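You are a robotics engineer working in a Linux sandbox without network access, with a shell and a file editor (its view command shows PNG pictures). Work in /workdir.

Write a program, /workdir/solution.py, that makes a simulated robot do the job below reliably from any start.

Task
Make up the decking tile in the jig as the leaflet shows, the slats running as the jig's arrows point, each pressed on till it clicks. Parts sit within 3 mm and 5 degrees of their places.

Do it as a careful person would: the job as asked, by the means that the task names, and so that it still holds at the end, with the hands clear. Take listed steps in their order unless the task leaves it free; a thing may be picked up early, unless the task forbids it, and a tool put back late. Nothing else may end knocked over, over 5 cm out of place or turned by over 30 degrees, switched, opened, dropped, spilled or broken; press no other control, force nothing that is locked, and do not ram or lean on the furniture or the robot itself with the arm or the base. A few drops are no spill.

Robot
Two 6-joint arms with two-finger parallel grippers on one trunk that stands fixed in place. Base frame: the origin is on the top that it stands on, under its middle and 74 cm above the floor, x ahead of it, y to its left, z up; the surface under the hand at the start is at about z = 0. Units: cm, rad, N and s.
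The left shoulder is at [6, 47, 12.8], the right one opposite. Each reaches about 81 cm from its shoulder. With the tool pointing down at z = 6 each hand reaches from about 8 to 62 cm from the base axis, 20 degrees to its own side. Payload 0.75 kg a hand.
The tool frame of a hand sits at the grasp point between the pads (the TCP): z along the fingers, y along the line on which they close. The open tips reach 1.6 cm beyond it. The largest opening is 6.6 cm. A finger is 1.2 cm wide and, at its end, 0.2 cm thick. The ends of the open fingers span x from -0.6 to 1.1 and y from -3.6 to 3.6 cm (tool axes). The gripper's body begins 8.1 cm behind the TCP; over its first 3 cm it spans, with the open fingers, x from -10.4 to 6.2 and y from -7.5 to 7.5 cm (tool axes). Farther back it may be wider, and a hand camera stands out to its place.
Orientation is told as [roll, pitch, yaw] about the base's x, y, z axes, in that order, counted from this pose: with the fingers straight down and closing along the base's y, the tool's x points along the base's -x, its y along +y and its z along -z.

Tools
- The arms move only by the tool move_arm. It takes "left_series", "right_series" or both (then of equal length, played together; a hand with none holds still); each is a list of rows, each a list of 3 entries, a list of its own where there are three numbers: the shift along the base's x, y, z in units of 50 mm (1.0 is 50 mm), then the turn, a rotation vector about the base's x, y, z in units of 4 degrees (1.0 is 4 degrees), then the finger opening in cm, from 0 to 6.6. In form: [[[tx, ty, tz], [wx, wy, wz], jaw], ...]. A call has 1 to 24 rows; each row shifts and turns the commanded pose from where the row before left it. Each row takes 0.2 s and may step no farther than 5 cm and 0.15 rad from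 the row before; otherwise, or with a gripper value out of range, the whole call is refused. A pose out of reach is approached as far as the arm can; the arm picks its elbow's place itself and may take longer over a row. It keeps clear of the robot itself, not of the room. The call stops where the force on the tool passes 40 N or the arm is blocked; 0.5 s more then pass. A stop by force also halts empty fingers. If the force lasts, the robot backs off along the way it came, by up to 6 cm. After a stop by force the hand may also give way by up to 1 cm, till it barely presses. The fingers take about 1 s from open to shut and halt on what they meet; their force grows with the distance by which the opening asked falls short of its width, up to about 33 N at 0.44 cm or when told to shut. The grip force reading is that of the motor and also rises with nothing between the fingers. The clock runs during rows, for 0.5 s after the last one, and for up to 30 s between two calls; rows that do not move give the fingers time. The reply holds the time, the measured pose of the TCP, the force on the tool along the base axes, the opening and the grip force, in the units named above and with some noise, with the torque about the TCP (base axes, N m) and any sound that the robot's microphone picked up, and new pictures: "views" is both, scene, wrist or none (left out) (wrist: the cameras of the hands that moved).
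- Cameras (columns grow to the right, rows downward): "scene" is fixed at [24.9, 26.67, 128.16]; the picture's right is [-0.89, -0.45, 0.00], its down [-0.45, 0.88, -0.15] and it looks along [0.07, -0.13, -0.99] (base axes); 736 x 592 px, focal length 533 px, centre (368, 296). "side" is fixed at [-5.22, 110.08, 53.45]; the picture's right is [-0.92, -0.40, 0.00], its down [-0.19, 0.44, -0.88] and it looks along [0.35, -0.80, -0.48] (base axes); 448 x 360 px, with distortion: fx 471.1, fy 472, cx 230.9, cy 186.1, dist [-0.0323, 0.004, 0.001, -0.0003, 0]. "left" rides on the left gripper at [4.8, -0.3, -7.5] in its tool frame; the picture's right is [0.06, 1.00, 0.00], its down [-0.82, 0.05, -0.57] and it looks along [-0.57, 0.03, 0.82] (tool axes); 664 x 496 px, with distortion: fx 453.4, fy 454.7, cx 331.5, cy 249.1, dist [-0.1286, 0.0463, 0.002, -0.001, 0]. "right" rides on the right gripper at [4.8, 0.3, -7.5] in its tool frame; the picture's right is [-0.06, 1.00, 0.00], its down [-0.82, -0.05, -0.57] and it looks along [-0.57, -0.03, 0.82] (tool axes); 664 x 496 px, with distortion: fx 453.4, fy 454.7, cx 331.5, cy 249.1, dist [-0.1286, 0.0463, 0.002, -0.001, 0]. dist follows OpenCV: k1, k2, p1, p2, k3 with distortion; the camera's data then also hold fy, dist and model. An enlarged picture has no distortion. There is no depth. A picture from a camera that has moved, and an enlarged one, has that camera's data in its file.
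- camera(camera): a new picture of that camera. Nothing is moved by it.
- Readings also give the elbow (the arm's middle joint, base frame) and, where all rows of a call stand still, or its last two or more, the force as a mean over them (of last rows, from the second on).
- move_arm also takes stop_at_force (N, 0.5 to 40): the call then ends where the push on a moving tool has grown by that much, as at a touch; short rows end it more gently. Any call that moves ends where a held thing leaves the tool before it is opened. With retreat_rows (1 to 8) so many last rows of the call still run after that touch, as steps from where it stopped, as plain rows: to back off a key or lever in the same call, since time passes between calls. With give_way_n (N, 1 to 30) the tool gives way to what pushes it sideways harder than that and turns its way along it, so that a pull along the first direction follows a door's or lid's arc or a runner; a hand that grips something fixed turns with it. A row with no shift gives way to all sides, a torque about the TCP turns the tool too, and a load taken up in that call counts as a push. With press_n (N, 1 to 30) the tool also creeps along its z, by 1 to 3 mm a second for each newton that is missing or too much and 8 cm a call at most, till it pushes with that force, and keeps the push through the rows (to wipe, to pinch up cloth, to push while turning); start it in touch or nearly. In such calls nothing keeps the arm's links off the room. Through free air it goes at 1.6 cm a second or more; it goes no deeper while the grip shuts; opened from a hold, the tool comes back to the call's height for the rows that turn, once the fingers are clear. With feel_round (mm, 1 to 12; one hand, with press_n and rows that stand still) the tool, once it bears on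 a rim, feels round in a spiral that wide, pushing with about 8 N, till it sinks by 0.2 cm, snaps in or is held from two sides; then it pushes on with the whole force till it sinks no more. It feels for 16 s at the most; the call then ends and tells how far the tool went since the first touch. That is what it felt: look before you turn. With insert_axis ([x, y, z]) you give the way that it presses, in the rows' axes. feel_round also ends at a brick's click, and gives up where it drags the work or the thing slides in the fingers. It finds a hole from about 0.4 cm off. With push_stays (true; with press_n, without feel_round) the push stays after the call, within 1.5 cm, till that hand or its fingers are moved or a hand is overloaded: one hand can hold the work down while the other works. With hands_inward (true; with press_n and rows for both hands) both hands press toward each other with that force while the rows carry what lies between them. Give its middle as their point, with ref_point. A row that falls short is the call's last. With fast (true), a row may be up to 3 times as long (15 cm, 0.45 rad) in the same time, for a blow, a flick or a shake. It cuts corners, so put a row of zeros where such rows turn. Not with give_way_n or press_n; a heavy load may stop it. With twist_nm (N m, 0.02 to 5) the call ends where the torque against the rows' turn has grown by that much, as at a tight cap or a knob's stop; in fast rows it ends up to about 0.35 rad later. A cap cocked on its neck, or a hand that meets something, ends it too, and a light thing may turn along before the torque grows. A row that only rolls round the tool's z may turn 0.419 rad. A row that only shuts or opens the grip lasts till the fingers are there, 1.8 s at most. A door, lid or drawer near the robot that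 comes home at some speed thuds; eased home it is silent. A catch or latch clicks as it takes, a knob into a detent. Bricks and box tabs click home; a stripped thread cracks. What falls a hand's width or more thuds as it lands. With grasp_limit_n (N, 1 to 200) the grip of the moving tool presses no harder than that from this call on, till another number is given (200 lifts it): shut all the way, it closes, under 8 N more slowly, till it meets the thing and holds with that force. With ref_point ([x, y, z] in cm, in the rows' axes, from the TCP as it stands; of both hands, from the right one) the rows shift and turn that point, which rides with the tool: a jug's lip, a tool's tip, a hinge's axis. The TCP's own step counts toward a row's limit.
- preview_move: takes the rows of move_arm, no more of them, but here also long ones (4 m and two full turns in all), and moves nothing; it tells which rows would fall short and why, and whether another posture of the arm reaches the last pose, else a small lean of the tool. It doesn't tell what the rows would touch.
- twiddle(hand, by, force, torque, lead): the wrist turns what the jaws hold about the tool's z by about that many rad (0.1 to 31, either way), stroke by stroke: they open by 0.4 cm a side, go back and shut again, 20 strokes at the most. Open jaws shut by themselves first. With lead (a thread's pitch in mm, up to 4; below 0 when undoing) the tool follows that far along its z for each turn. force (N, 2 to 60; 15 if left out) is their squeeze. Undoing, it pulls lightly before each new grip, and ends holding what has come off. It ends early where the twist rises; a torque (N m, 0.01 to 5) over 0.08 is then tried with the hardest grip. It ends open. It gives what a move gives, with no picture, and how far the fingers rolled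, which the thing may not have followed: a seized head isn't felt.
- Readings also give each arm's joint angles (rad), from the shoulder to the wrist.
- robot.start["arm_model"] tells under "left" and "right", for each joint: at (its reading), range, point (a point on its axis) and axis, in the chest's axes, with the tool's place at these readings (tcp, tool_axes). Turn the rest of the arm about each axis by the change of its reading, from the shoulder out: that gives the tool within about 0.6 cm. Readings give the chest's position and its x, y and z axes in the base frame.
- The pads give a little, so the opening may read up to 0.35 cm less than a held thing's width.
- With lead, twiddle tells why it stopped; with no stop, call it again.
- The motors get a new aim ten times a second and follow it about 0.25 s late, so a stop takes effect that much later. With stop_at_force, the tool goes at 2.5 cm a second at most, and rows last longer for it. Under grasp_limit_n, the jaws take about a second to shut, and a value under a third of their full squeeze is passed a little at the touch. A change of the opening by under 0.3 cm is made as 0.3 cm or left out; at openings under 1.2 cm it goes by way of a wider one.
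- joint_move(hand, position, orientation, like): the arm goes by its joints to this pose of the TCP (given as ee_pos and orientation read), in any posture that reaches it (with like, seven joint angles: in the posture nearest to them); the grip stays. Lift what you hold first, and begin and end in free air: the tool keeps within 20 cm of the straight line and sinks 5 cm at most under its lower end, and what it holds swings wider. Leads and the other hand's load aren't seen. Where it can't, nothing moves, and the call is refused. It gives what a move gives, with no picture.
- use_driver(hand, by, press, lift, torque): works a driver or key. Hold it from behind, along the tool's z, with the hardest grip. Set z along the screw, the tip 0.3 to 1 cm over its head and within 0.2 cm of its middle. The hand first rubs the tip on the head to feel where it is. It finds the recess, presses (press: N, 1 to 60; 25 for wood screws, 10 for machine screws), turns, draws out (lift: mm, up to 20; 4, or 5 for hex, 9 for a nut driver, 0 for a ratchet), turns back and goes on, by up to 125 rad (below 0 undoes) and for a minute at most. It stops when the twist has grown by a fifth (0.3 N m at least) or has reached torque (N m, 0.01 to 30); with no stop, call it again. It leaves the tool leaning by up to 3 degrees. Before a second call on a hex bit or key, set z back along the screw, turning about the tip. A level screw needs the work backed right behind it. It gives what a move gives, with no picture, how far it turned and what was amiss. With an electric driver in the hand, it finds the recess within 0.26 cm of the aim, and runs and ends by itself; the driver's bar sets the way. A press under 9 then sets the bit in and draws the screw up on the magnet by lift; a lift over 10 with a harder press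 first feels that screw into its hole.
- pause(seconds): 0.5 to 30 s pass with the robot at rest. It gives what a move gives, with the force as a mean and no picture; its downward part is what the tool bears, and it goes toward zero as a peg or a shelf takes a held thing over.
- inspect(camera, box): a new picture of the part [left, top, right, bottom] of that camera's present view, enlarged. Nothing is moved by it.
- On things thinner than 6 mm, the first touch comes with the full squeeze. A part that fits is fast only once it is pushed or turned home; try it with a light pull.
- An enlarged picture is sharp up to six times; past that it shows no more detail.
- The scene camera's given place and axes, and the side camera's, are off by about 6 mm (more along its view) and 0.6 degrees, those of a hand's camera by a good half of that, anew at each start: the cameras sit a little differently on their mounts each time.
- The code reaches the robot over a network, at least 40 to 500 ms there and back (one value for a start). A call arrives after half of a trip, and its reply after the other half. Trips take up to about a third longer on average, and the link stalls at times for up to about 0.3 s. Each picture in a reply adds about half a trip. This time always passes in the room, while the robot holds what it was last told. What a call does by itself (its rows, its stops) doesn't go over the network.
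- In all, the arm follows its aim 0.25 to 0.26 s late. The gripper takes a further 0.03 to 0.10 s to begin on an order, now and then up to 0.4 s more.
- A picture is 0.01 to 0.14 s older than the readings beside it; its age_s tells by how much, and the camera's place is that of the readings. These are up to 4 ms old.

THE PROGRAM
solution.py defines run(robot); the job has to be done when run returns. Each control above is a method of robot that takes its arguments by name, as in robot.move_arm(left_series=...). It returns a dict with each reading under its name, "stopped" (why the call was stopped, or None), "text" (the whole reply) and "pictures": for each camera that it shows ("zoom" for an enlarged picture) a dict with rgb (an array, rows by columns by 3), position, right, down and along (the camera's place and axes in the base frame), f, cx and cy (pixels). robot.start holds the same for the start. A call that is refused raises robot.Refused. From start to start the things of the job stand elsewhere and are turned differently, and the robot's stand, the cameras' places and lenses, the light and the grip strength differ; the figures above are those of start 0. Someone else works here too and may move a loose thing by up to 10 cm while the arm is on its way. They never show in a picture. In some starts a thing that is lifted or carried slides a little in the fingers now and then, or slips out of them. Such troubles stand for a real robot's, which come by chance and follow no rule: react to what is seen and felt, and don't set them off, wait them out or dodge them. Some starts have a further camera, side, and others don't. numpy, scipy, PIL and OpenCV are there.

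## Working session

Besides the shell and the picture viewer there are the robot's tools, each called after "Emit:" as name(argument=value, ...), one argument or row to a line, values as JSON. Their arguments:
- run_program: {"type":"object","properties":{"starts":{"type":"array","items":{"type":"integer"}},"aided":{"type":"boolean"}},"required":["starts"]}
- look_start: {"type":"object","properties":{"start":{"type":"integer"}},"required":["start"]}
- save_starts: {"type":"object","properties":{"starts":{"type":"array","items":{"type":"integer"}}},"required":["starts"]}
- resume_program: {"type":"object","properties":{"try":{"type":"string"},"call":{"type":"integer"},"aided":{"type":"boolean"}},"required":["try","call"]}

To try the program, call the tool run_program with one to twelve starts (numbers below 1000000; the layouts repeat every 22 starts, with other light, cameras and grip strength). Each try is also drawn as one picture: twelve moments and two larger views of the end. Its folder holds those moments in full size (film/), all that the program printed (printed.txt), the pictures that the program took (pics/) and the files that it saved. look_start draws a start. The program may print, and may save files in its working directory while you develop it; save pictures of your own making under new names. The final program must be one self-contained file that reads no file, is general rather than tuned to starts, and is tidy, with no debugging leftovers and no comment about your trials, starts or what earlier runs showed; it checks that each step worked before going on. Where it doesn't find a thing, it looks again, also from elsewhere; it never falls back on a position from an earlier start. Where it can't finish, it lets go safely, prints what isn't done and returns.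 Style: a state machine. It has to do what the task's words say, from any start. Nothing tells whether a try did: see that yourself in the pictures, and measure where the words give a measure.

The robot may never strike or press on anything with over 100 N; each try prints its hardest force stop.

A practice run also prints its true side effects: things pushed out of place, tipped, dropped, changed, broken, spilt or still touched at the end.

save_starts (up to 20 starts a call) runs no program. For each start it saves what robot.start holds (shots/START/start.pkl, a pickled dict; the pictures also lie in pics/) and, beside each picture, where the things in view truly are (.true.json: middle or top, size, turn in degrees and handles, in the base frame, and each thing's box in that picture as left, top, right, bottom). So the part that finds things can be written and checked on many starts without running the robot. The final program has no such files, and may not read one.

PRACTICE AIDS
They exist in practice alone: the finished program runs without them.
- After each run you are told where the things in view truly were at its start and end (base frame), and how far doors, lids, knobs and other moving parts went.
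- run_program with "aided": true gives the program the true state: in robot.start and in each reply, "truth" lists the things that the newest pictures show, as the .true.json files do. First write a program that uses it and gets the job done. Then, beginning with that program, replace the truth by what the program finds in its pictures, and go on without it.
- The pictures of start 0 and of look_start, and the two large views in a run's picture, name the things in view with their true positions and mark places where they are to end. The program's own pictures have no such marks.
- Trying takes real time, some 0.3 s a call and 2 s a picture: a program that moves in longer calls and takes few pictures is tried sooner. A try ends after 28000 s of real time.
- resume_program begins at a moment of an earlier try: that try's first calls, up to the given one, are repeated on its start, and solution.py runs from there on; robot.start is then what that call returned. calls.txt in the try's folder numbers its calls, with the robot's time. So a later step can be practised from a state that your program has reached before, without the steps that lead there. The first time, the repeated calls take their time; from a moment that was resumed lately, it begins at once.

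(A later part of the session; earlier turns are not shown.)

```bash
cd /workdir; cat src/10_geometry.py src/20_shapes.py
```

```text
import collections
import enum
import itertools

import cv2
import numpy as np

# ---------------------------------------------------------------- geometry (cm, rad)

DOWN = np.diag([-1.0, 1.0, -1.0])  # tool axes with the fingers straight down


def rot_x(a):
    c, s = np.cos(a), np.sin(a)
    return np.array([[1, 0, 0], [0, c, -s], [0, s, c]])


def rot_y(a):
    c, s = np.cos(a), np.sin(a)
    return np.array([[c, 0, s], [0, 1, 0], [-s, 0, c]])


def rot_z(a):
    c, s = np.cos(a), np.sin(a)
    return np.array([[c, -s, 0], [s, c, 0], [0, 0, 1]])


def rotation(vector):
    return cv2.Rodrigues(np.array(vector, float))[0]


def rotation_vector(R):
    axis = np.array([R[2, 1] - R[1, 2], R[0, 2] - R[2, 0], R[1, 0] - R[0, 1]]) / 2
    sine, cosine = np.linalg.norm(axis), (np.trace(R) - 1) / 2
    if cosine < -0.9:
        return cv2.Rodrigues(np.ascontiguousarray(R))[0].ravel()
    return axis * np.arctan2(sine, cosine) / max(sine, 1e-12)


def frame(R=np.eye(3), origin=(0, 0, 0)):
    T = np.eye(4)
    T[:3, :3], T[:3, 3] = R, origin
    return T


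def level(x, y, z, yaw=0.0):
    return frame(rot_z(yaw), (x, y, z))


def inverse(T):
    return frame(T[:3, :3].T, -T[:3, :3].T @ T[:3, 3])


def apply(T, points):
    return np.asarray(points) @ T[:3, :3].T + T[:3, 3]


def apply_each(poses, points):
    return points @ poses[..., :3, :3].swapaxes(-1, -2) + poses[..., None, :3, 3]


def nudge(T, step):
    """T shifted by step[:3] and turned by step[3:], in its own axes."""
    return T @ frame(rotation(step[3:]), step[:3])


def difference(A, B):
    """The step that nudges A onto B."""
    D = inverse(A) @ B
    return np.r_[D[:3, 3], rotation_vector(D[:3, :3])]


def shifted(T, by):
    return frame(origin=by) @ T


def raised(T, height):
    return shifted(T, (0, 0, height))


def heading(T):
    return np.arctan2(T[1, 0], T[0, 0])


def lean(T):
    return np.arccos(np.clip(T[2, 2], -1, 1))


def apart(A, B):
    return np.linalg.norm(A[:2, 3] - B[:2, 3])


def wrap(angle, period=2 * np.pi):
    return (angle + period / 2) % period - period / 2


def penalty(margin, ample):
    """0 where the margin is ample, rising to 1 where there is none, and infinite beyond."""
    return np.where(margin < 0, np.inf, np.square(1 - np.minimum(margin / ample, 1)))


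def spread(shift, height, tilt, turn):
    """Covariance of a pose that is uncertain by these amounts."""
    return np.diag(np.square([shift, shift, height, tilt, tilt, turn]))


def box(x0, x1, y0, y1, z0, z1):
    """A convex solid as six rows (n, d), inside where n . p <= d."""
    return np.array([[1, 0, 0, x1], [-1, 0, 0, -x0], [0, 1, 0, y1],
                     [0, -1, 0, -y0], [0, 0, 1, z1], [0, 0, -1, -z0]], float)


def move_solids(T, solids):
    normals = solids[..., :3] @ T[:3, :3].T
    return np.concatenate([normals, (solids[..., 3] + normals @ T[:3, 3])[..., None]], -1)


def hidden(points, solids):
    """Which points lie behind one of the solids, seen from the origin."""
    if not len(solids) or not len(points):
        return np.zeros(len(points), bool)
    rate = (points @ solids[..., :3].reshape(-1, 3).T).astype('f4').reshape(len(points), -1, 6)
    rate[np.abs(rate) < 1e-9] = 1e-9
    crossing = (solids[..., 3] - 0.004).astype('f4') / rate
    enter = np.where(rate < 0, crossing, 0).max(2)
    leave = np.where(rate > 0, crossing, 1).min(2)
    return (enter < leave).any(1)


def clearance(points, solids):
    """For each point, about how far it is outside the nearest solid."""
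    outside = points @ solids[..., :3].reshape(-1, 3).T - solids[..., 3].ravel()
    return outside.reshape(len(points), -1, 6).max(2).min(1)


# ---------------------------------------------------------------- the parts and the hand

SLAT = np.array([12.0, 3.6, 1.8])
SLAT_PITCH = 4.1
MAT_HALF, MAT_THICK, MAT_CENTRE = 6.2, 1.4, 6.25
PIN_SPAN, PIN_HEIGHT, SLAT_SEAT = 4.25, 0.8, 1.5
BAR_WIDTH = 1.4
JOINER_HALF, JOINER_THICK, JOINER_HEIGHT = 2.5, 0.4, 1.8
JIG_HALF, JIG_FLOOR, RIM_HEIGHT, POCKET_DEPTH = 13.8, 1.4, 1.0, 0.5
ARROW_CENTRE = 7.23
TIP = np.array([0.34, 0.0, 1.6])  # between the fingertips, in the tool frame
TIP_HALF = 0.5
FULL_OPEN = 6.6
CORNERS = list(itertools.product((-1, 1), repeat=2))


class Shape:
    """A thing's model: points along its edges, solids for the room that it takes, and probes.

    A probe is a point just inside the outline and two just outside it, at the top and the foot.
    tint weighs log red, green and blue so that the inside exceeds the outside by 1 or more.
    symmetry is how often the thing looks the same in a full turn.
    """

    def __init__(self, step, tint=(0, 0, 0), symmetry=1):
        self.step, self.tint, self.symmetry = step, np.array(tint, 'f4'), symmetry
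        self.probes = np.zeros((0, 3, 3))
        self.points, self.directions = np.zeros((0, 3)), np.zeros((0, 3))
        self.edge, self.length = np.zeros(0, int), np.zeros(0)
        self.solids = np.zeros((0, 6, 4))

    def add(self, points, directions, length):
        count = len(points)
        self.edge = np.r_[self.edge, np.full(count, self.edge.max(initial=-1) + 1)]
        self.points = np.vstack([self.points, points])
        self.directions = np.vstack([self.directions, directions])
        self.length = np.r_[self.length, np.full(count, length / count)]

    def line(self, a, b, trim=0.15):
        a, b = np.array(a, float), np.array(b, float)
        direction = (b - a) / np.linalg.norm(b - a)
        length = np.linalg.norm(b - a) - 2 * trim
        count = max(1, round(length / self.step))
        along = trim + (np.arange(count) + 0.5) / count * length
        self.add(a + along[:, None] * direction, np.tile(direction, (count, 1)), length)

    def loop(self, corners):
        for a, b in zip(corners, corners[1:] + corners[:1]):
            self.line(a, b)

    def rectangle(self, x0, x1, y0, y1, z):
        self.loop([(x0, y0, z), (x1, y0, z), (x1, y1, z), (x0, y1, z)])

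    def circle(self, x, y, z, radius, count=10):
        a = (np.arange(count) + 0.5) * 2 * np.pi / count
        ring = np.c_[np.cos(a), np.sin(a), np.zeros(count)]
        self.add(radius * ring + (x, y, z), ring @ rot_z(np.pi / 2).T, 2 * np.pi * radius)

    def probe(self, x0, x1, y0, y1, top, counts, inset, foot=0.0):
        """Probes round a rectangle; with a negative inset it is a hole."""
        corners = np.array([(x0, y0), (x1, y0), (x1, y1), (x0, y1)], float)
        for a, b, count in zip(corners, np.roll(corners, -1, 0), counts * 2):
            out = inset * np.array([b[1] - a[1], a[0] - b[0]]) / np.linalg.norm(b - a)
            for t in (np.arange(count) + 1) / (count + 1):
                p = a + t * (b - a)
                self.probes = np.r_[self.probes, [[(*p - out, top), (*p + out, top), (*p + out, foot)]]]

    def solid(self, planes, T=np.eye(4)):
        self.solids = np.concatenate([self.solids, move_solids(T, planes[None])])

    def joined(self, other, T):
        """A copy with another shape fixed to it at T."""
        both = Shape(self.step)
        both.points = np.vstack([self.points, apply(T, other.points)])
        both.directions = np.vstack([self.directions, other.directions @ T[:3, :3].T])
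        both.edge = np.r_[self.edge, other.edge + self.edge.max(initial=-1) + 1]
        both.length = np.r_[self.length, other.length]
        both.solids = np.concatenate([self.solids, move_solids(T, other.solids)])
        return both


def slat_shape(tint):
    """Origin in the middle of the underside, x along the slat. Its edges are rounded."""
    shape = Shape(0.3, tint, 2)
    x, y, z = SLAT / (2, 2, 1) - 0.035
    shape.probe(-x, x, -y, y, z, (6, 4), 0.6)
    shape.rectangle(-x, x, -y, y, z)
    shape.rectangle(-x, x, -y, y, 0.035)
    for i, j in CORNERS:
        shape.line((i * x, j * y, 0), (i * x, j * y, z))
    shape.solid(box(-x, x, -y, y, 0.035, z))
    return shape


def mat_shape():
    """Origin in the middle of the underside, x the way its slats run, y along its bar."""
    shape = Shape(0.35, (-6, -1, 3), 2)
    a, bar, rail, end = MAT_HALF, BAR_WIDTH / 2 - 0.01, 3.61, 5.21
    shape.probe(-a, a, -a, a, MAT_THICK, (4, 4), 0.5)
    shape.probe(bar, rail, -end, end, MAT_THICK, (1, 4), -0.55)
    shape.probe(-rail, -bar, -end, end, MAT_THICK, (1, 4), -0.55)
    for z in (0, MAT_THICK):
        shape.rectangle(-a, a, -a, a, z)
        shape.rectangle(bar, rail, -end, end, z)
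        shape.rectangle(-rail, -bar, -end, end, z)
    for i, j in CORNERS:
        shape.circle(5.3 * i, 5.3 * j, MAT_THICK, 0.46)
    for limits in ((rail, a, -a, a), (-a, -rail, -a, a), (-a, a, end, a), (-a, a, -a, -end),
                   (-bar, bar, -a, a)):
        shape.solid(box(*limits, 0, MAT_THICK))
    for x, y in itertools.product((-PIN_SPAN, PIN_SPAN), (-SLAT_PITCH, 0, SLAT_PITCH)):
        shape.solid(box(x - 0.4, x + 0.4, y - 0.4, y + 0.4, MAT_THICK, MAT_THICK + PIN_HEIGHT))
    return shape


def joiner_shape():
    shape = Shape(0.2, (1.5, 0, -1.5), 4)
    a = JOINER_HALF - 0.02
    shape.probe(-a, a, -a, a, JOINER_THICK, (4, 4), 0.5)
    shape.rectangle(-a, a, -a, a, JOINER_THICK - 0.02)
    shape.rectangle(-a, a, -a, a, 0)
    shape.solid(box(-a, a, -a, a, 0, JOINER_THICK - 0.02))
    for i, j in CORNERS:
        x, y = 0.95 * i, 0.95 * j
        shape.circle(x, y, JOINER_HEIGHT, 0.2, 6)
        shape.solid(box(x - 0.35, x + 0.35, y - 0.35, y + 0.35, 0, JOINER_HEIGHT - 0.2))
    return shape


def jig_shape(arrows=None):
    """Origin in the middle of the floor. arrows: for each quarter, the heading of its arrow."""
    shape = Shape(0.45, (6, 2, -8), 4)
    wall, top, pocket, mouth = 12.6, 13.0, 2.58, 2.77
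    shape.probe(-wall, wall, -wall, wall, 0, (8, 8), 0.7, RIM_HEIGHT)
    shape.rectangle(-wall, wall, -wall, wall, 0)
    shape.rectangle(-pocket, pocket, -pocket, pocket, -0.26)
    for k in range(4):
        side = level(0, 0, 0, k * np.pi / 2)
        for x, z in ((wall, 0.56), (top, 0.98), (JIG_HALF - 0.02, 0.98)):
            shape.line(*apply(side, [(x, -12, z), (x, 12, z)]))
        for planes in (box(wall, JIG_HALF - 0.02, -top, top, -JIG_FLOOR, 0.56),
                       box(top, JIG_HALF - 0.02, -top, top, 0, 0.98),
                       box(pocket, top, -top, top, -JIG_FLOOR, -0.26),
                       box(mouth, top, -top, top, -JIG_FLOOR, 0)):
            shape.solid(planes, side)
    shape.step = 0.25
    for (i, j), yaw in (arrows or {}).items():
        for end in (0, np.pi):
            arrow = level(i * ARROW_CENTRE, j * ARROW_CENTRE, 0, yaw + end)
            shape.loop(list(apply(arrow, [(2.99, 0, 0), (1.81, 0.79, 0), (1.81, -0.79, 0)])))
    return shape


def leaflet_shape():
    """Origin in the middle of its foot; it leans back along x, with a prop behind."""
    shape = Shape(1.0, (2, 2, 2))
    width, height = 21.0, 29.7
    sheet = frame(rot_y(-np.radians(60)))
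    shape.loop(list(apply(sheet, [(0, -width, 0), (height, -width, 0), (height, width, 0), (0, width, 0)])))
    shape.probe(0, height, -width, width, 0, (7, 5), 0.7)
    shape.probes = apply(sheet, shape.probes)
    back = box(0, height / 2 + 1, -width, width, 0, height)
    back[1] = *sheet[:3, 2], -0.01
    shape.solid(back)
    return shape


def finger_shape(opening):
    """The outline of the fingers as the hand's camera sees it, in the tool frame."""
    shape = Shape(0.15)
    for side in (-1, 1):
        front = TIP + (TIP_HALF, side * opening / 2, 0)
        back = TIP + (-TIP_HALF, side * opening / 2, 0)
        outer = front + (0, side * 0.15, 0)
        shape.line(front, back, 0.1)
        shape.line(outer, outer + 2.5 * np.array([0.23, side * 0.375, -1]))
        shape.line(back, back + 3.5 * np.array([-0.281, side * 0.063, -1]))
    return shape


def finger_solids(opening, margin=0.12):
    """Solids round the fingers and their knuckles, in the tool frame."""
    solids = []
    for side in (-1, 1):
        inner = opening / 2
        solids.append([[0, 0, 1, TIP[2] + margin], [0, 0, -1, 7],
                       [1, 0, 0.23, TIP[0] + TIP_HALF + 0.23 * TIP[2] + margin],
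                       [-1, 0, 0.29, TIP_HALF - TIP[0] + 0.29 * TIP[2] + margin],
                       [0, -side, -0.06, margin - inner - 0.06 * TIP[2]],
                       [0, side, 0.38, inner + 0.17 + 0.38 * TIP[2] + margin]])
        solids.append(box(-2, 2.3, *sorted((side * (inner + 0.4), side * 9)), -7, -3.2))
    return np.array(solids, float)


def finger_hull(opening):
    """Points on the outside of the fingers, in the tool frame."""
    return np.array([TIP + (x, side * (opening / 2 + y), -back)
                     for back in (0, 1, 2.2, 4) for side in (-1, 1)
                     for x in (-TIP_HALF - 0.28 * back, TIP_HALF + 0.23 * back)
                     for y in (0, 0.17 + 0.375 * back)])


def body_hull():
    """Points on the outside of the gripper's body and its camera, in the tool frame."""
    xs, ys = np.linspace(-10.4, 6.2, 6), np.linspace(-7.5, 7.5, 5)
    face = [(x, y, -8.1) for x in xs for y in ys if x in xs[[0, -1]] or y in ys[[0, -1]]]
    back = [(x, y, -12) for x in xs[[0, -1]] for y in ys[::2]]
    camera = [(x, y, z) for x, z in ((3.1, -8.1), (6.5, -6.3), (7.8, -8.2)) for y in (-2.1, 0, 2.1)]
    knuckles = [(x, y, -4.5) for x in (-2, 2.3) for y in (-5.5, 5.5)]
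    return np.array(face + back + camera + knuckles)


def hand_pose(tip, yaw=0.0, pitch=0.0):
    """The tool with its fingertips at tip. At yaw 0 it closes along y and its camera looks along x;
    a negative pitch lays it back so that the fingers point that way too."""
    return frame(rot_z(yaw) @ rot_y(pitch) @ DOWN, tip) @ frame(origin=-TIP)


class Kind:
    """One kind of part: its model and how it is gripped and let go.

    width is what the fingers grip, opening and release how far they open before and after.
    Heights are over its place: hover clears its neighbours, ready the pins, and at drop it is let go.
    """

    def __init__(self, name, shape, count, width, opening, release, squeeze, tip_height, yaw,
                 pitches, offsets, hover, ready, drop):
        self.name, self.shape, self.count = name, shape, count
        self.width, self.opening, self.release, self.squeeze = width, opening, release, squeeze
        self.hover, self.ready, self.drop = hover, ready, drop
        self.turns = np.array([level(0, 0, 0, 2 * np.pi * k / shape.symmetry) for k in range(shape.symmetry)])
        self.underside = shape.points[shape.points[:, 2] < 0.1][::6]
        grips = [(np.radians(pitch), side * offset) for pitch in pitches for offset in offsets
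                 for side in (-1, 1) if side * pitch >= 0 and (offset or side * (pitch or 1) > 0)]
        self.grips = np.array([level(0, 0, 0, yaw) @ hand_pose(
            (offset, 0, tip_height + TIP_HALF * abs(np.sin(pitch))), 0, pitch) for pitch, offset in grips])
        self.awkward = np.array([0.3 * (pitch / 0.55) ** 2 + 0.05 * offset ** 2 for pitch, offset in grips])


BODY_HULL = body_hull()
SLAT_HANDLING = dict(width=SLAT[1], opening=5.0, release=3.95, squeeze=200, yaw=0,
                     pitches=(20, 10, 0, -10, -20, -30, -38, -44), offsets=(0, 1.5, 3),
                     hover=2.7, ready=1.0, drop=0.35)
JOINER = Kind('joiner', joiner_shape(), 1, width=2 * JOINER_HALF, opening=6.4, release=5.7, squeeze=15,
              tip_height=0.08, yaw=0, pitches=(10, 0, -10, -20, -30), offsets=(0, 1),
              hover=3.0, ready=1.1, drop=0.6)
MAT = Kind('mat', mat_shape(), 4, width=BAR_WIDTH, opening=3.8, release=2.6, squeeze=200,
           tip_height=0.3, yaw=np.pi / 2, pitches=(20, 10, 0, -10, -20, -30, -38), offsets=(0, 1.5, 3),
           hover=3.2, ready=1.7, drop=-0.1)
PALE = Kind('pale slat', slat_shape((-5, 9, -1)), 4, tip_height=0.35, **SLAT_HANDLING)
DARK = Kind('dark slat', slat_shape((6, -5, -1.5)), 8, tip_height=0.65, **SLAT_HANDLING)
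KINDS = JOINER, MAT, PALE, DARK  # in the leaflet's order
```

```bash
cd /workdir; cat src/30_vision.py src/50_arm.py
```

```text
# ---------------------------------------------------------------- pictures and model fitting

class View:
    """A picture with its lens."""

    def __init__(self, picture):
        self.rgb = picture['rgb'].astype(np.float32)
        self.size = np.array(self.rgb.shape[1::-1])
        self.focal = np.array([picture['f'], picture.get('fy', picture['f'])])
        self.centre = np.array([picture['cx'], picture['cy']])
        self.lens = np.array(picture.get('dist', np.zeros(5)), float)
        u, _, v = np.linalg.svd(np.array([picture[k] for k in ('right', 'down', 'along')]).T)
        self.given_pose = frame(u @ v, picture['position'])
        self.tone = cv2.GaussianBlur(np.sqrt(self.rgb + 12), (0, 0), 0.8)
        self.masks = np.zeros((0, 6, 4))  # solids in the way, in the camera's frame

    def project(self, points):
        flat = np.clip(points[..., :2] / np.maximum(points[..., 2:], 1e-3), -1.5, 1.5)
        x, y = flat[..., 0], flat[..., 1]
        r = x * x + y * y
        k1, k2, p1, p2, k3 = self.lens
        gain = 1 + r * (k1 + r * (k2 + r * k3))
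        bent = np.stack([x * gain + 2 * p1 * x * y + p2 * (r + 2 * x * x),
                         y * gain + p1 * (r + 2 * y * y) + 2 * p2 * x * y], -1)
        return bent * self.focal + self.centre

    def shows(self, points, solids):
        """Which points (camera frame) are in the picture and behind none of the solids."""
        pixels = self.project(points)
        seen = (points[:, 2] > 2) & (pixels > 4).all(1) & (pixels < self.size - 5).all(1)
        seen[seen] = ~hidden(points[seen], solids)
        return seen

    def ground(self, values, camera, xs, ys, z):
        """An image of this view, resampled on a level grid at height z; NaN where it isn't seen."""
        grid = np.stack(np.broadcast_arrays(xs[:, None], ys, z), -1)
        points = apply(inverse(camera), grid).astype('f4')
        pixels = self.project(points).astype('f4')
        pixels[points[..., 2] < 2] = -9
        if len(self.masks):
            pixels[hidden(points.reshape(-1, 3), self.masks).reshape(points.shape[:2])] = -9
        return cv2.remap(values, pixels, None, cv2.INTER_LINEAR, borderValue=np.nan)

    def outlines(self, camera, shape, area, z, cell=0.4, yaws=None):
        """Level poses within area (x0, x1, y0, y1) at which the shape stands out, as (score, pose)."""
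        if yaws is None:
            yaws = np.arange(0, 2 * np.pi / shape.symmetry - 0.01, np.pi / 36)
        pad = int(np.linalg.norm(shape.probes[..., :2], axis=-1).max() / cell) + 2
        xs, ys = (np.arange(a / cell - pad, b / cell + pad) * cell for a, b in (area[:2], area[2:]))
        tint = cv2.GaussianBlur(np.log(self.rgb + 6) @ shape.tint, (0, 0), 0.7)
        heights = np.round(shape.probes[..., 2], 2)
        layers = {height: self.ground(tint, camera, xs, ys, z + height) for height in np.unique(heights)}
        rows, columns = len(xs) - 2 * pad, len(ys) - 2 * pad
        scores = np.zeros((len(yaws), rows, columns), 'f4')
        for score, yaw in zip(scores, yaws):
            cells = np.rint((shape.probes @ rot_z(yaw).T)[..., :2] / cell).astype(int) + pad
            for probe, levels in zip(cells, heights):
                inside, above, below = (layers[height][i:i + rows, j:j + columns]
                                        for (i, j), height in zip(probe, levels))
                contrast = np.clip(inside - np.fmin(above, below), -1, 1)
                score += cv2.patchNaNs(contrast, 0.2) / len(cells)
        scores = (scores * 2 + np.roll(scores, 1, 0) + np.roll(scores, -1, 0)) / 4
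        best = cv2.GaussianBlur(scores.max(0), (0, 0), 0.6)
        peaks = np.argwhere((best == cv2.dilate(best, np.ones((7, 7)))) & (best > 0.3))
        found = [(scores[:, i, j].max(), level(xs[i + pad], ys[j + pad], z, yaws[scores[:, i, j].argmax()]))
                 for i, j in peaks]
        return sorted(found, key=lambda item: -item[0])

    def steps_across(self, pixels, normals, reach):
        """The clearest colour steps on a line across each edge point: offsets and strengths."""
        offsets = np.arange(-reach - 2, reach + 3)
        tangents = normals[:, ::-1] * (-1, 1)
        strip = 0
        for along in np.linspace(-3, 3, 5):
            grid = (pixels + along * tangents)[:, None] + offsets[:, None] * normals[:, None]
            strip = strip + cv2.remap(self.tone, grid.astype('f4'), None, cv2.INTER_LINEAR,
                                      borderMode=cv2.BORDER_REPLICATE) / 5
        change = strip[:, 2:] - strip[:, :-2]
        step = np.sqrt(change.mean(2) ** 2 + 2 * change.var(2))
        a, b, c = step[:, :-2], step[:, 1:-1], step[:, 2:]
        place = offsets[2:-2] + 0.5 * (a - c) / np.minimum(a - 2 * b + c, -1e-6)
        strength = np.where((b >= a) & (b > c), np.tanh(np.maximum(b - 0.1, 0) / 0.45), 0)
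        best = np.argsort(-strength, 1)[:, :3 + reach // 4]
        return np.take_along_axis(place, best, 1), np.take_along_axis(strength, best, 1)


class Belief:
    """The joint covariance of all that is estimated: arms, cameras, the jig and the parts."""

    def __init__(self):
        self.cov = np.zeros((0, 0))
        self.members = []

    def enrol(self, member, cov):
        index = len(self.cov) + np.arange(len(cov))
        self.cov = np.pad(self.cov, (0, len(cov)))
        self.reset(index, cov)
        self.members.append(member)
        return index

    def reset(self, index, cov):
        self.fade(index, 0)
        self.loosen(index, cov)

    def fade(self, index, keep):
        self.cov[index] *= keep
        self.cov[:, index] *= keep

    def loosen(self, index, cov):
        self.cov[np.ix_(index, index)] += cov

    def correct(self, step):
        for member in self.members:
            if step[member.index].any():
                member.correct(step[member.index])

    def save(self):
        return self.cov.copy(), [member.state.copy() for member in self.members]

    def restore(self, saved):
        self.cov = saved[0].copy()
        for member, state in zip(self.members, saved[1]):
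            member.state = state.copy()


class Body:
    """A rigid thing. Its state is its pose: in the base frame, or in the tool frame of its holder."""

    def __init__(self, belief, shape, pose, cov):
        self.belief, self.shape = belief, shape
        self.state, self.holder = pose, None
        self.index = belief.enrol(self, cov)

    @property
    def pose(self):
        return self.holder.tool() @ self.state if self.holder else self.state

    def put(self, state, cov, holder=None):
        self.state, self.holder = state, holder
        self.belief.reset(self.index, cov)

    def correct(self, step):
        self.state = nudge(self.state, step)

    def solids(self):
        return move_solids(self.pose, self.shape.solids)


class FixedCamera(Body):
    def camera(self):
        return self.state


class Edges:
    """The visible edge points of some bodies, and how they move across their edges with the state."""

    def __init__(self, view, eye, bodies, others):
        to_camera = inverse(eye.camera())
        solids = np.concatenate(
            [view.masks] + [move_solids(to_camera, body.solids()) for body in bodies + others])
        eye_rates = self.rates(eye, bodies)
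        columns = []
        for number, body in enumerate(bodies):
            T, shape = to_camera @ body.pose, body.shape
            seen = view.shows(apply(T, shape.points), solids)
            points = shape.points[seen]
            pixels = view.project(apply(T, points))
            flow = np.stack([view.project(apply(T, points + 1e-3 * axis)) - pixels
                             for axis in np.eye(3)], -1) / 1e-3
            tangents = np.einsum('nik,nk->ni', flow, shape.directions[seen])
            scale = np.linalg.norm(tangents, axis=1) + 1e-9
            normals = tangents[:, ::-1] * (1, -1) / scale[:, None]
            across = np.einsum('ni,nik->nk', normals, flow)
            own = np.c_[across, np.cross(points, across)]
            rates = np.zeros((len(points), len(body.belief.cov)))
            rates[:, body.index] = own
            rates[:, eye.index] = own @ eye_rates[number]
            share = np.minimum(scale * shape.length[seen] / 8, 1)
            crowd = np.bincount(shape.edge[seen], share)[shape.edge[seen]]
            directions = shape.directions[seen] @ body.pose[:3, :3].T @ bodies[0].pose[:3, :3]
            columns.append((pixels, normals, rates, share, share / (0.5 + 0.12 * crowd),
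                            np.abs(directions * (2, 2, 1)).argmax(1)))
        self.pixels, self.normals, self.rates, self.share, self.weight, self.axis = (
            np.concatenate(column) for column in zip(*columns))

    @staticmethod
    def rates(eye, bodies):
        """For each body, how its pose before the camera changes with the eye's state."""
        def poses():
            to_camera = inverse(eye.camera())
            return [to_camera @ body.pose for body in bodies]

        state, before, columns = eye.state.copy(), poses(), []
        for step in 1e-4 * np.eye(len(eye.index)):
            eye.correct(step)
            columns.append([difference(a, b) / 1e-4 for a, b in zip(before, poses())])
            eye.state = state.copy()
        return np.transpose(columns, (1, 2, 0))


def nearest_steps(places, strengths, expected, width):
    """For each expected offset, the step that suits it best and how well."""
    fit = strengths * np.exp(-0.5 * np.square((places - expected[..., None]) / width))
    best = fit.argmax(-1)
    return places[np.arange(len(places)), best], fit.max(-1)


def search(view, edges, cov, tries=2500):
    """The likeliest state step, sought from many guesses across the whole uncertainty."""
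    values, vectors = np.linalg.eigh(cov)
    root = vectors * np.sqrt(np.maximum(values, 0))
    pick = slice(None, None, 1 + len(edges.share) // 450)
    share, motion = edges.share[pick], edges.rates[pick] @ root
    _, sizes, modes = np.linalg.svd(motion / np.sqrt(len(share)), full_matrices=False)
    modes = modes[:max(1, min(12, (sizes > 0.15).sum()))]
    motion = motion @ modes.T
    doubt = np.sqrt(np.square(motion).sum(1).mean())
    reach = int(np.clip(3.2 * doubt + 5, 8, 110))
    places, strengths = view.steps_across(edges.pixels[pick], edges.normals[pick], reach)
    rng = np.random.default_rng(len(share))
    guesses = rng.normal(size=(tries, len(modes))) * rng.uniform(0.3, 1.4, (tries, 1))
    guesses[0] = 0
    rows, grid = np.arange(len(share)), np.arange(-reach, reach + 1.0)[:, None]
    widths = np.geomspace(np.clip(doubt / 3, 2.5, 9), 1.3, 5)
    for width, keep in zip(widths, (250, 120, 60, 30, 15)):
        target, fit = nearest_steps(places, strengths, np.repeat(grid, len(share), 1), width)
        for stage in range(4):
            cell = np.clip(np.rint(guesses @ motion.T).astype(int), -reach, reach) + reach
            score = (fit[cell, rows] * share).sum(1) - 0.6 * np.square(guesses).sum(1)
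            order = np.argsort(-score)[:keep]
            guesses, cell = guesses[order], cell[order]
            if stage < 3:
                pull = (fit[cell, rows] * share / (2 * width ** 2))[..., None] * motion
                normal = pull.transpose(0, 2, 1) @ motion + np.eye(len(modes))
                guesses = np.linalg.solve(normal, pull.transpose(0, 2, 1) @ target[cell, rows][..., None])[..., 0]
    return root @ modes.T @ guesses[0]


def fit(view, eye, bodies, others, seek):
    """Update the belief from the edges of the bodies; others only hide them. seek begins with a search.

    Returns the share of the edges that was found, lengthwise or crosswise, whichever is less.
    """
    belief = bodies[0].belief
    total = np.zeros(len(belief.cov))
    for narrowing in (1, 0.08) if seek else ():
        edges = Edges(view, eye, bodies, others)
        if len(edges.share) < 8:
            return 0.0
        step = search(view, edges, narrowing * belief.cov)
        belief.correct(step)
        total += step
    for widths in ((3, 2.2, 1.6), (1.5, 1.2, 1.2)):
        edges = Edges(view, eye, bodies, others)
        if len(edges.share) < 8:
            return 0.0
        places, strengths = view.steps_across(edges.pixels, edges.normals, 8)
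        step = np.zeros(len(total))
        for width in widths:
            target, match = nearest_steps(places, strengths, edges.rates @ step, width)
            pull = edges.rates.T * (match * edges.weight)
            information = pull @ edges.rates
            cov = np.linalg.solve(np.eye(len(total)) + belief.cov @ information, belief.cov)
            step = cov @ (pull @ target + information @ total) - total
        belief.correct(step)
        total += step
    belief.cov = (cov + cov.T) / 2
    found = np.bincount(edges.axis, np.minimum(match / 0.5, 1) * edges.share, 2)
    return (found / np.maximum(np.bincount(edges.axis, edges.share, 2), 2))[:2].min()

# ---------------------------------------------------------------- the arms

class Chain:
    """Kinematics of one arm: waist, shoulder, elbow, forearm roll, wrist pitch, wrist roll."""

    def __init__(self, model, chest):
        points = np.array(model['point'])
        upper = points[3] - points[1]
        self.shoulder = np.array(chest) + points[1]
        self.upper = np.linalg.norm(upper)
        self.fore = np.linalg.norm(points[5] - points[3])
        self.hand = np.linalg.norm(model['tcp'] - points[5])
        forward = np.cross(model['axis'][1], (0, 0, 1))
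        self.crook = np.arctan2(upper @ forward, upper[2]) - model['at'][1]
        self.low, self.high = np.array(model['range'])[[0, 1, 3, 4, 5, 6]].T
        self.low[4] = 0.12  # a wrist that gets straight flips over

    def links(self, q):
        """The places of the elbow and the wrist, and the tool's axes."""
        waist = rot_z(q[0])
        elbow = self.shoulder + self.upper * (waist @ rot_y(q[1] + self.crook))[:, 2]
        forearm = waist @ rot_y(q[1] + q[2])
        return elbow, elbow + self.fore * forearm[:, 2], forearm @ rot_z(q[3]) @ rot_y(q[4]) @ rot_z(q[5])

    def forward(self, q):
        _, wrist, axes = self.links(q)
        return frame(axes, wrist + self.hand * axes[:, 2])

    def wrist(self, T):
        """The wrist's place from the shoulder, for one pose of the tool or many."""
        return T[..., :3, 3] - self.hand * T[..., :3, 2] - self.shoulder

    def joints(self, T):
        x, y, z = np.moveaxis(self.wrist(T), -1, 0)
        a, b = self.upper, self.fore
        d = np.clip(np.sqrt(x * x + y * y + z * z), 1, a + b - 1e-6)
        waist, dip = np.arctan2(y, x), np.arctan2(np.hypot(x, y), z)
        upper = dip - np.arccos((a * a + d * d - b * b) / (2 * a * d)) - self.crook
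        fore = dip + np.arccos((b * b + d * d - a * a) / (2 * b * d))
        c, s, cf, sf = np.cos(waist), np.sin(waist), np.cos(fore), np.sin(fore)
        forearm = np.stack([c * cf, s * cf, -sf, -s, c, 0 * c, c * sf, s * sf, cf], -1)
        M = forearm.reshape(*d.shape, 3, 3) @ T[..., :3, :3]
        return np.stack([waist, upper, fore - upper, np.arctan2(M[..., 1, 2], M[..., 0, 2]),
                         np.arccos(np.clip(M[..., 2, 2], -1, 1)), np.arctan2(M[..., 2, 1], -M[..., 2, 0])], -1)

    def margins(self, T):
        """What is left of the reach (cm), of the joints' ranges (rad) and between forearm and mast (cm)."""
        wrist, q = self.wrist(T), self.joints(T)
        flat = wrist[..., :2]
        along = np.clip(flat @ -self.shoulder[:2] / np.square(flat).sum(-1), 0, 1)
        return (self.upper + self.fore - np.linalg.norm(wrist, axis=-1),
                np.minimum(q - self.low, self.high - q).min(-1),
                np.linalg.norm(self.shoulder[:2] + along[..., None] * flat, axis=-1) - 8)

    def load(self, q):
        """In proportion to the weight that shoulder, elbow and wrist bear, about 1 when stretched."""
        elbow, wrist, axes = self.links(q)
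        out = np.array([np.cos(q[0]), np.sin(q[0]), 0])
        a, b, c = (elbow - self.shoulder) @ out, (wrist - elbow) @ out, 9 * axes[:, 2] @ out
        return np.array([0, (2.2 * a + 1.5 * b + 0.9 * c) / 100, (1.5 * b + 0.9 * c) / 50, 0, c / 10, 0])


class Arm:
    """One arm with its camera. Its state is what the readings miss: joint offsets, the joints'
    bending under load, a passing error of the tool's pose, and the camera's seat."""

    OFFSET, BEND, SLACK, MOUNT = slice(0, 6), slice(6, 12), slice(12, 18), slice(18, 24)
    SLACK_COV = spread(0.06, 0.06, 0.003, 0.003)
    PLAY = np.array([2.0, 11.5, 7.0, 2.5, 3.5, 3.0]) * 1e-3  # half of each joint's dead band
    SAG = np.array([0, 17.0, 8.0, 0, 2.0, 0]) * 1e-3
    JERK = np.array([1.5, 2.0, 2.5, 1.5, 1.7, 1.5]) * 1e-3  # scatter of a joint that breaks loose

    def __init__(self, robot, side, belief):
        self.robot, self.side, self.belief = robot, side, belief
        self.chain = Chain(robot.start['arm_model'][side], robot.start['chest position'])
        self.read(robot.start)
        self.seat = inverse(self.chain.forward(self.q)) @ View(robot.start['pictures'][side]).given_pose
        self.state = np.zeros(24)
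        doubt = np.r_[0.012, 0.012, 0.018, 0.04, 0.04, 0.04, 0, 0.008, 0.01, 0, 0.012, 0,
                      np.sqrt(np.diag(self.SLACK_COV)), [0.3] * 3, [0.006] * 3]
        self.index = belief.enrol(self, np.diag(doubt ** 2))
        self.restart()
        self.aim = self.q - self.SAG
        self.jaw = FULL_OPEN
        self.looked_from = self.q
        self.sounds = ''

    def correct(self, step):
        self.state = self.state + step

    def read(self, reply):
        roll, pitch, yaw = reply[self.side + '_orientation']
        pose = frame(rot_z(yaw) @ rot_y(pitch) @ rot_x(roll) @ DOWN, reply[self.side + '_ee_pos'])
        self.q = self.chain.joints(pose)
        self.opening = reply[self.side + '_grip_width']
        self.reply = reply

    def error(self, q):
        return self.state[self.OFFSET] + self.state[self.BEND] * self.chain.load(q)

    def tool(self, q=None):
        """The tool's true pose at these readings."""
        q = self.q if q is None else q
        return nudge(self.chain.forward(q + self.error(q)), self.state[self.SLACK])

    def camera(self):
        return self.tool() @ nudge(self.seat, self.state[self.MOUNT])

    def joints(self, T):
        """The readings at which the tool is truly at T."""
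        q = self.chain.joints(T @ inverse(nudge(np.eye(4), self.state[self.SLACK])))
        return q - self.error(q)

    def send(self, rows, **options):
        """Play rows of (shift, turn); those beyond one call's length go first, without the options."""
        series = [[list(shift / 5), list(np.degrees(turn) / 4), self.jaw] for shift, turn in rows]
        self.sounds, self.short = '', False
        while series and not self.short:
            count = (len(series) - 1) % 24 + 1
            batch, series = series[:count], series[count:]
            self.read(self.robot.move_arm(**{self.side + '_series': batch}, **({} if series else options)))
            self.sounds += ' '.join(line for line in self.reply['text'].splitlines() if line.startswith('heard'))
            self.short = bool(self.reply['stopped']) or 'out of reach' in self.reply['text']
        if self.short:
            self.restart()
        return not self.short

    def restart(self):
        """The robot has changed the commanded pose itself: count on from where the arm is."""
        self.lead, self.goal, self.aim = np.zeros(6), self.q, self.q

    def follow(self, path, rest=0, touching=False, **options):
        """Go through these readings, one per row, leading each joint by its dead band.

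        A move that ends in free air also tells how far the joints trail their aim.
        """
        rows = []
        for q in path:
            self.lead = np.where(np.abs(q - self.goal) > 2e-4, np.sign(q - self.goal), self.lead)
            aim = q - self.SAG + self.PLAY * self.lead
            A, B = self.chain.forward(self.aim), self.chain.forward(aim)
            shift, turn = B[:3, 3] - A[:3, 3], rotation_vector(B[:3, :3] @ A[:3, :3].T)
            parts = int(max(np.linalg.norm(shift) / 4.9, np.linalg.norm(turn) / 0.148)) + 1
            rows += [(shift / parts, turn / parts)] * parts
            self.aim, self.goal = aim, q
        done = self.send(rows + [(np.zeros(3), np.zeros(3))] * rest, **options)
        if done and not touching:
            self.aim, self.goal = self.q - self.SAG + self.PLAY * self.lead, self.q
        return done

    def rows_between(self, a, b, step):
        """Readings from a to b, straight in joint space, at most step apart."""
        poses = [self.chain.forward(a + (b - a) * t) for t in np.linspace(0, 1, 5)]
        moves = np.array([difference(A, B) for A, B in zip(poses, poses[1:])])
        count = 4 * max(np.linalg.norm(moves[:, :3], axis=1).max() / step,
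                        np.linalg.norm(moves[:, 3:], axis=1).max() / 0.125)
        return [a + (b - a) * t for t in np.linspace(0, 1, int(count) + 2)[1:]]

    def travel(self, stations, step=3.5, **options):
        path, before = [], self.q
        for q in stations:
            path += self.rows_between(before, q, step)
            before = q
        return self.follow(path, **options)

    def line(self, T, step=1.0, **options):
        """Take the tool straight to T."""
        start = self.tool()
        move = difference(start, T)
        count = int(max(np.linalg.norm(move[:3]) / step, np.linalg.norm(move[3:]) / 0.1)) + 1
        return self.follow([self.joints(nudge(start, move * k / count)) for k in range(1, count + 1)],
                           **options)

    def settle(self, T, part, tolerance, tries=6):
        """Bring a frame that rides on the tool (part) to T, within the six tolerances.

        Joints stick and then jump, so each correction uses only those that promise a gain.
        """
        for attempt in range(tries + 1):
            miss = difference(T, self.tool() @ part) / tolerance
            if np.abs(miss).max() < 1 or attempt == tries:
                break
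            rates = np.array([difference(T, self.tool(self.q + 1e-4 * axis) @ part) / tolerance - miss
                              for axis in np.eye(6)]).T / 1e-4
            options = []
            for used in itertools.product((False, True), repeat=6):
                if any(used):
                    A = rates * used
                    step = -np.linalg.solve(A.T @ A + 100 * np.eye(6), A.T @ miss)
                    cost = np.square(miss + A @ step).sum() + np.square(A * self.JERK).sum()
                    options.append((cost, step))
            if not self.follow([self.q + min(options, key=lambda option: option[0])[1]]):
                break
        return np.abs(miss).max()

    def grip(self, opening, **options):
        self.jaw = float(np.clip(opening, 0, FULL_OPEN))
        return self.send([(np.zeros(3), np.zeros(3))], **options)

    def view(self):
        """The picture that came with the last move, or else a new one."""
        if self.side not in self.reply['pictures']:
            self.grip(self.jaw, views='wrist')
        view = View(self.reply['pictures'].pop(self.side))
        view.masks = move_solids(inverse(self.camera()) @ self.tool(), finger_solids(self.opening))
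        keep = np.exp(-np.linalg.norm((self.q - self.looked_from) * (2, 2, 2, 1, 1, 0.5)) - 0.02)
        self.state[self.SLACK] *= keep
        self.belief.fade(self.index[self.SLACK], keep)
        self.belief.loosen(self.index[self.SLACK], (1 - keep ** 2) * self.SLACK_COV)
        self.looked_from = self.q
        return view
```

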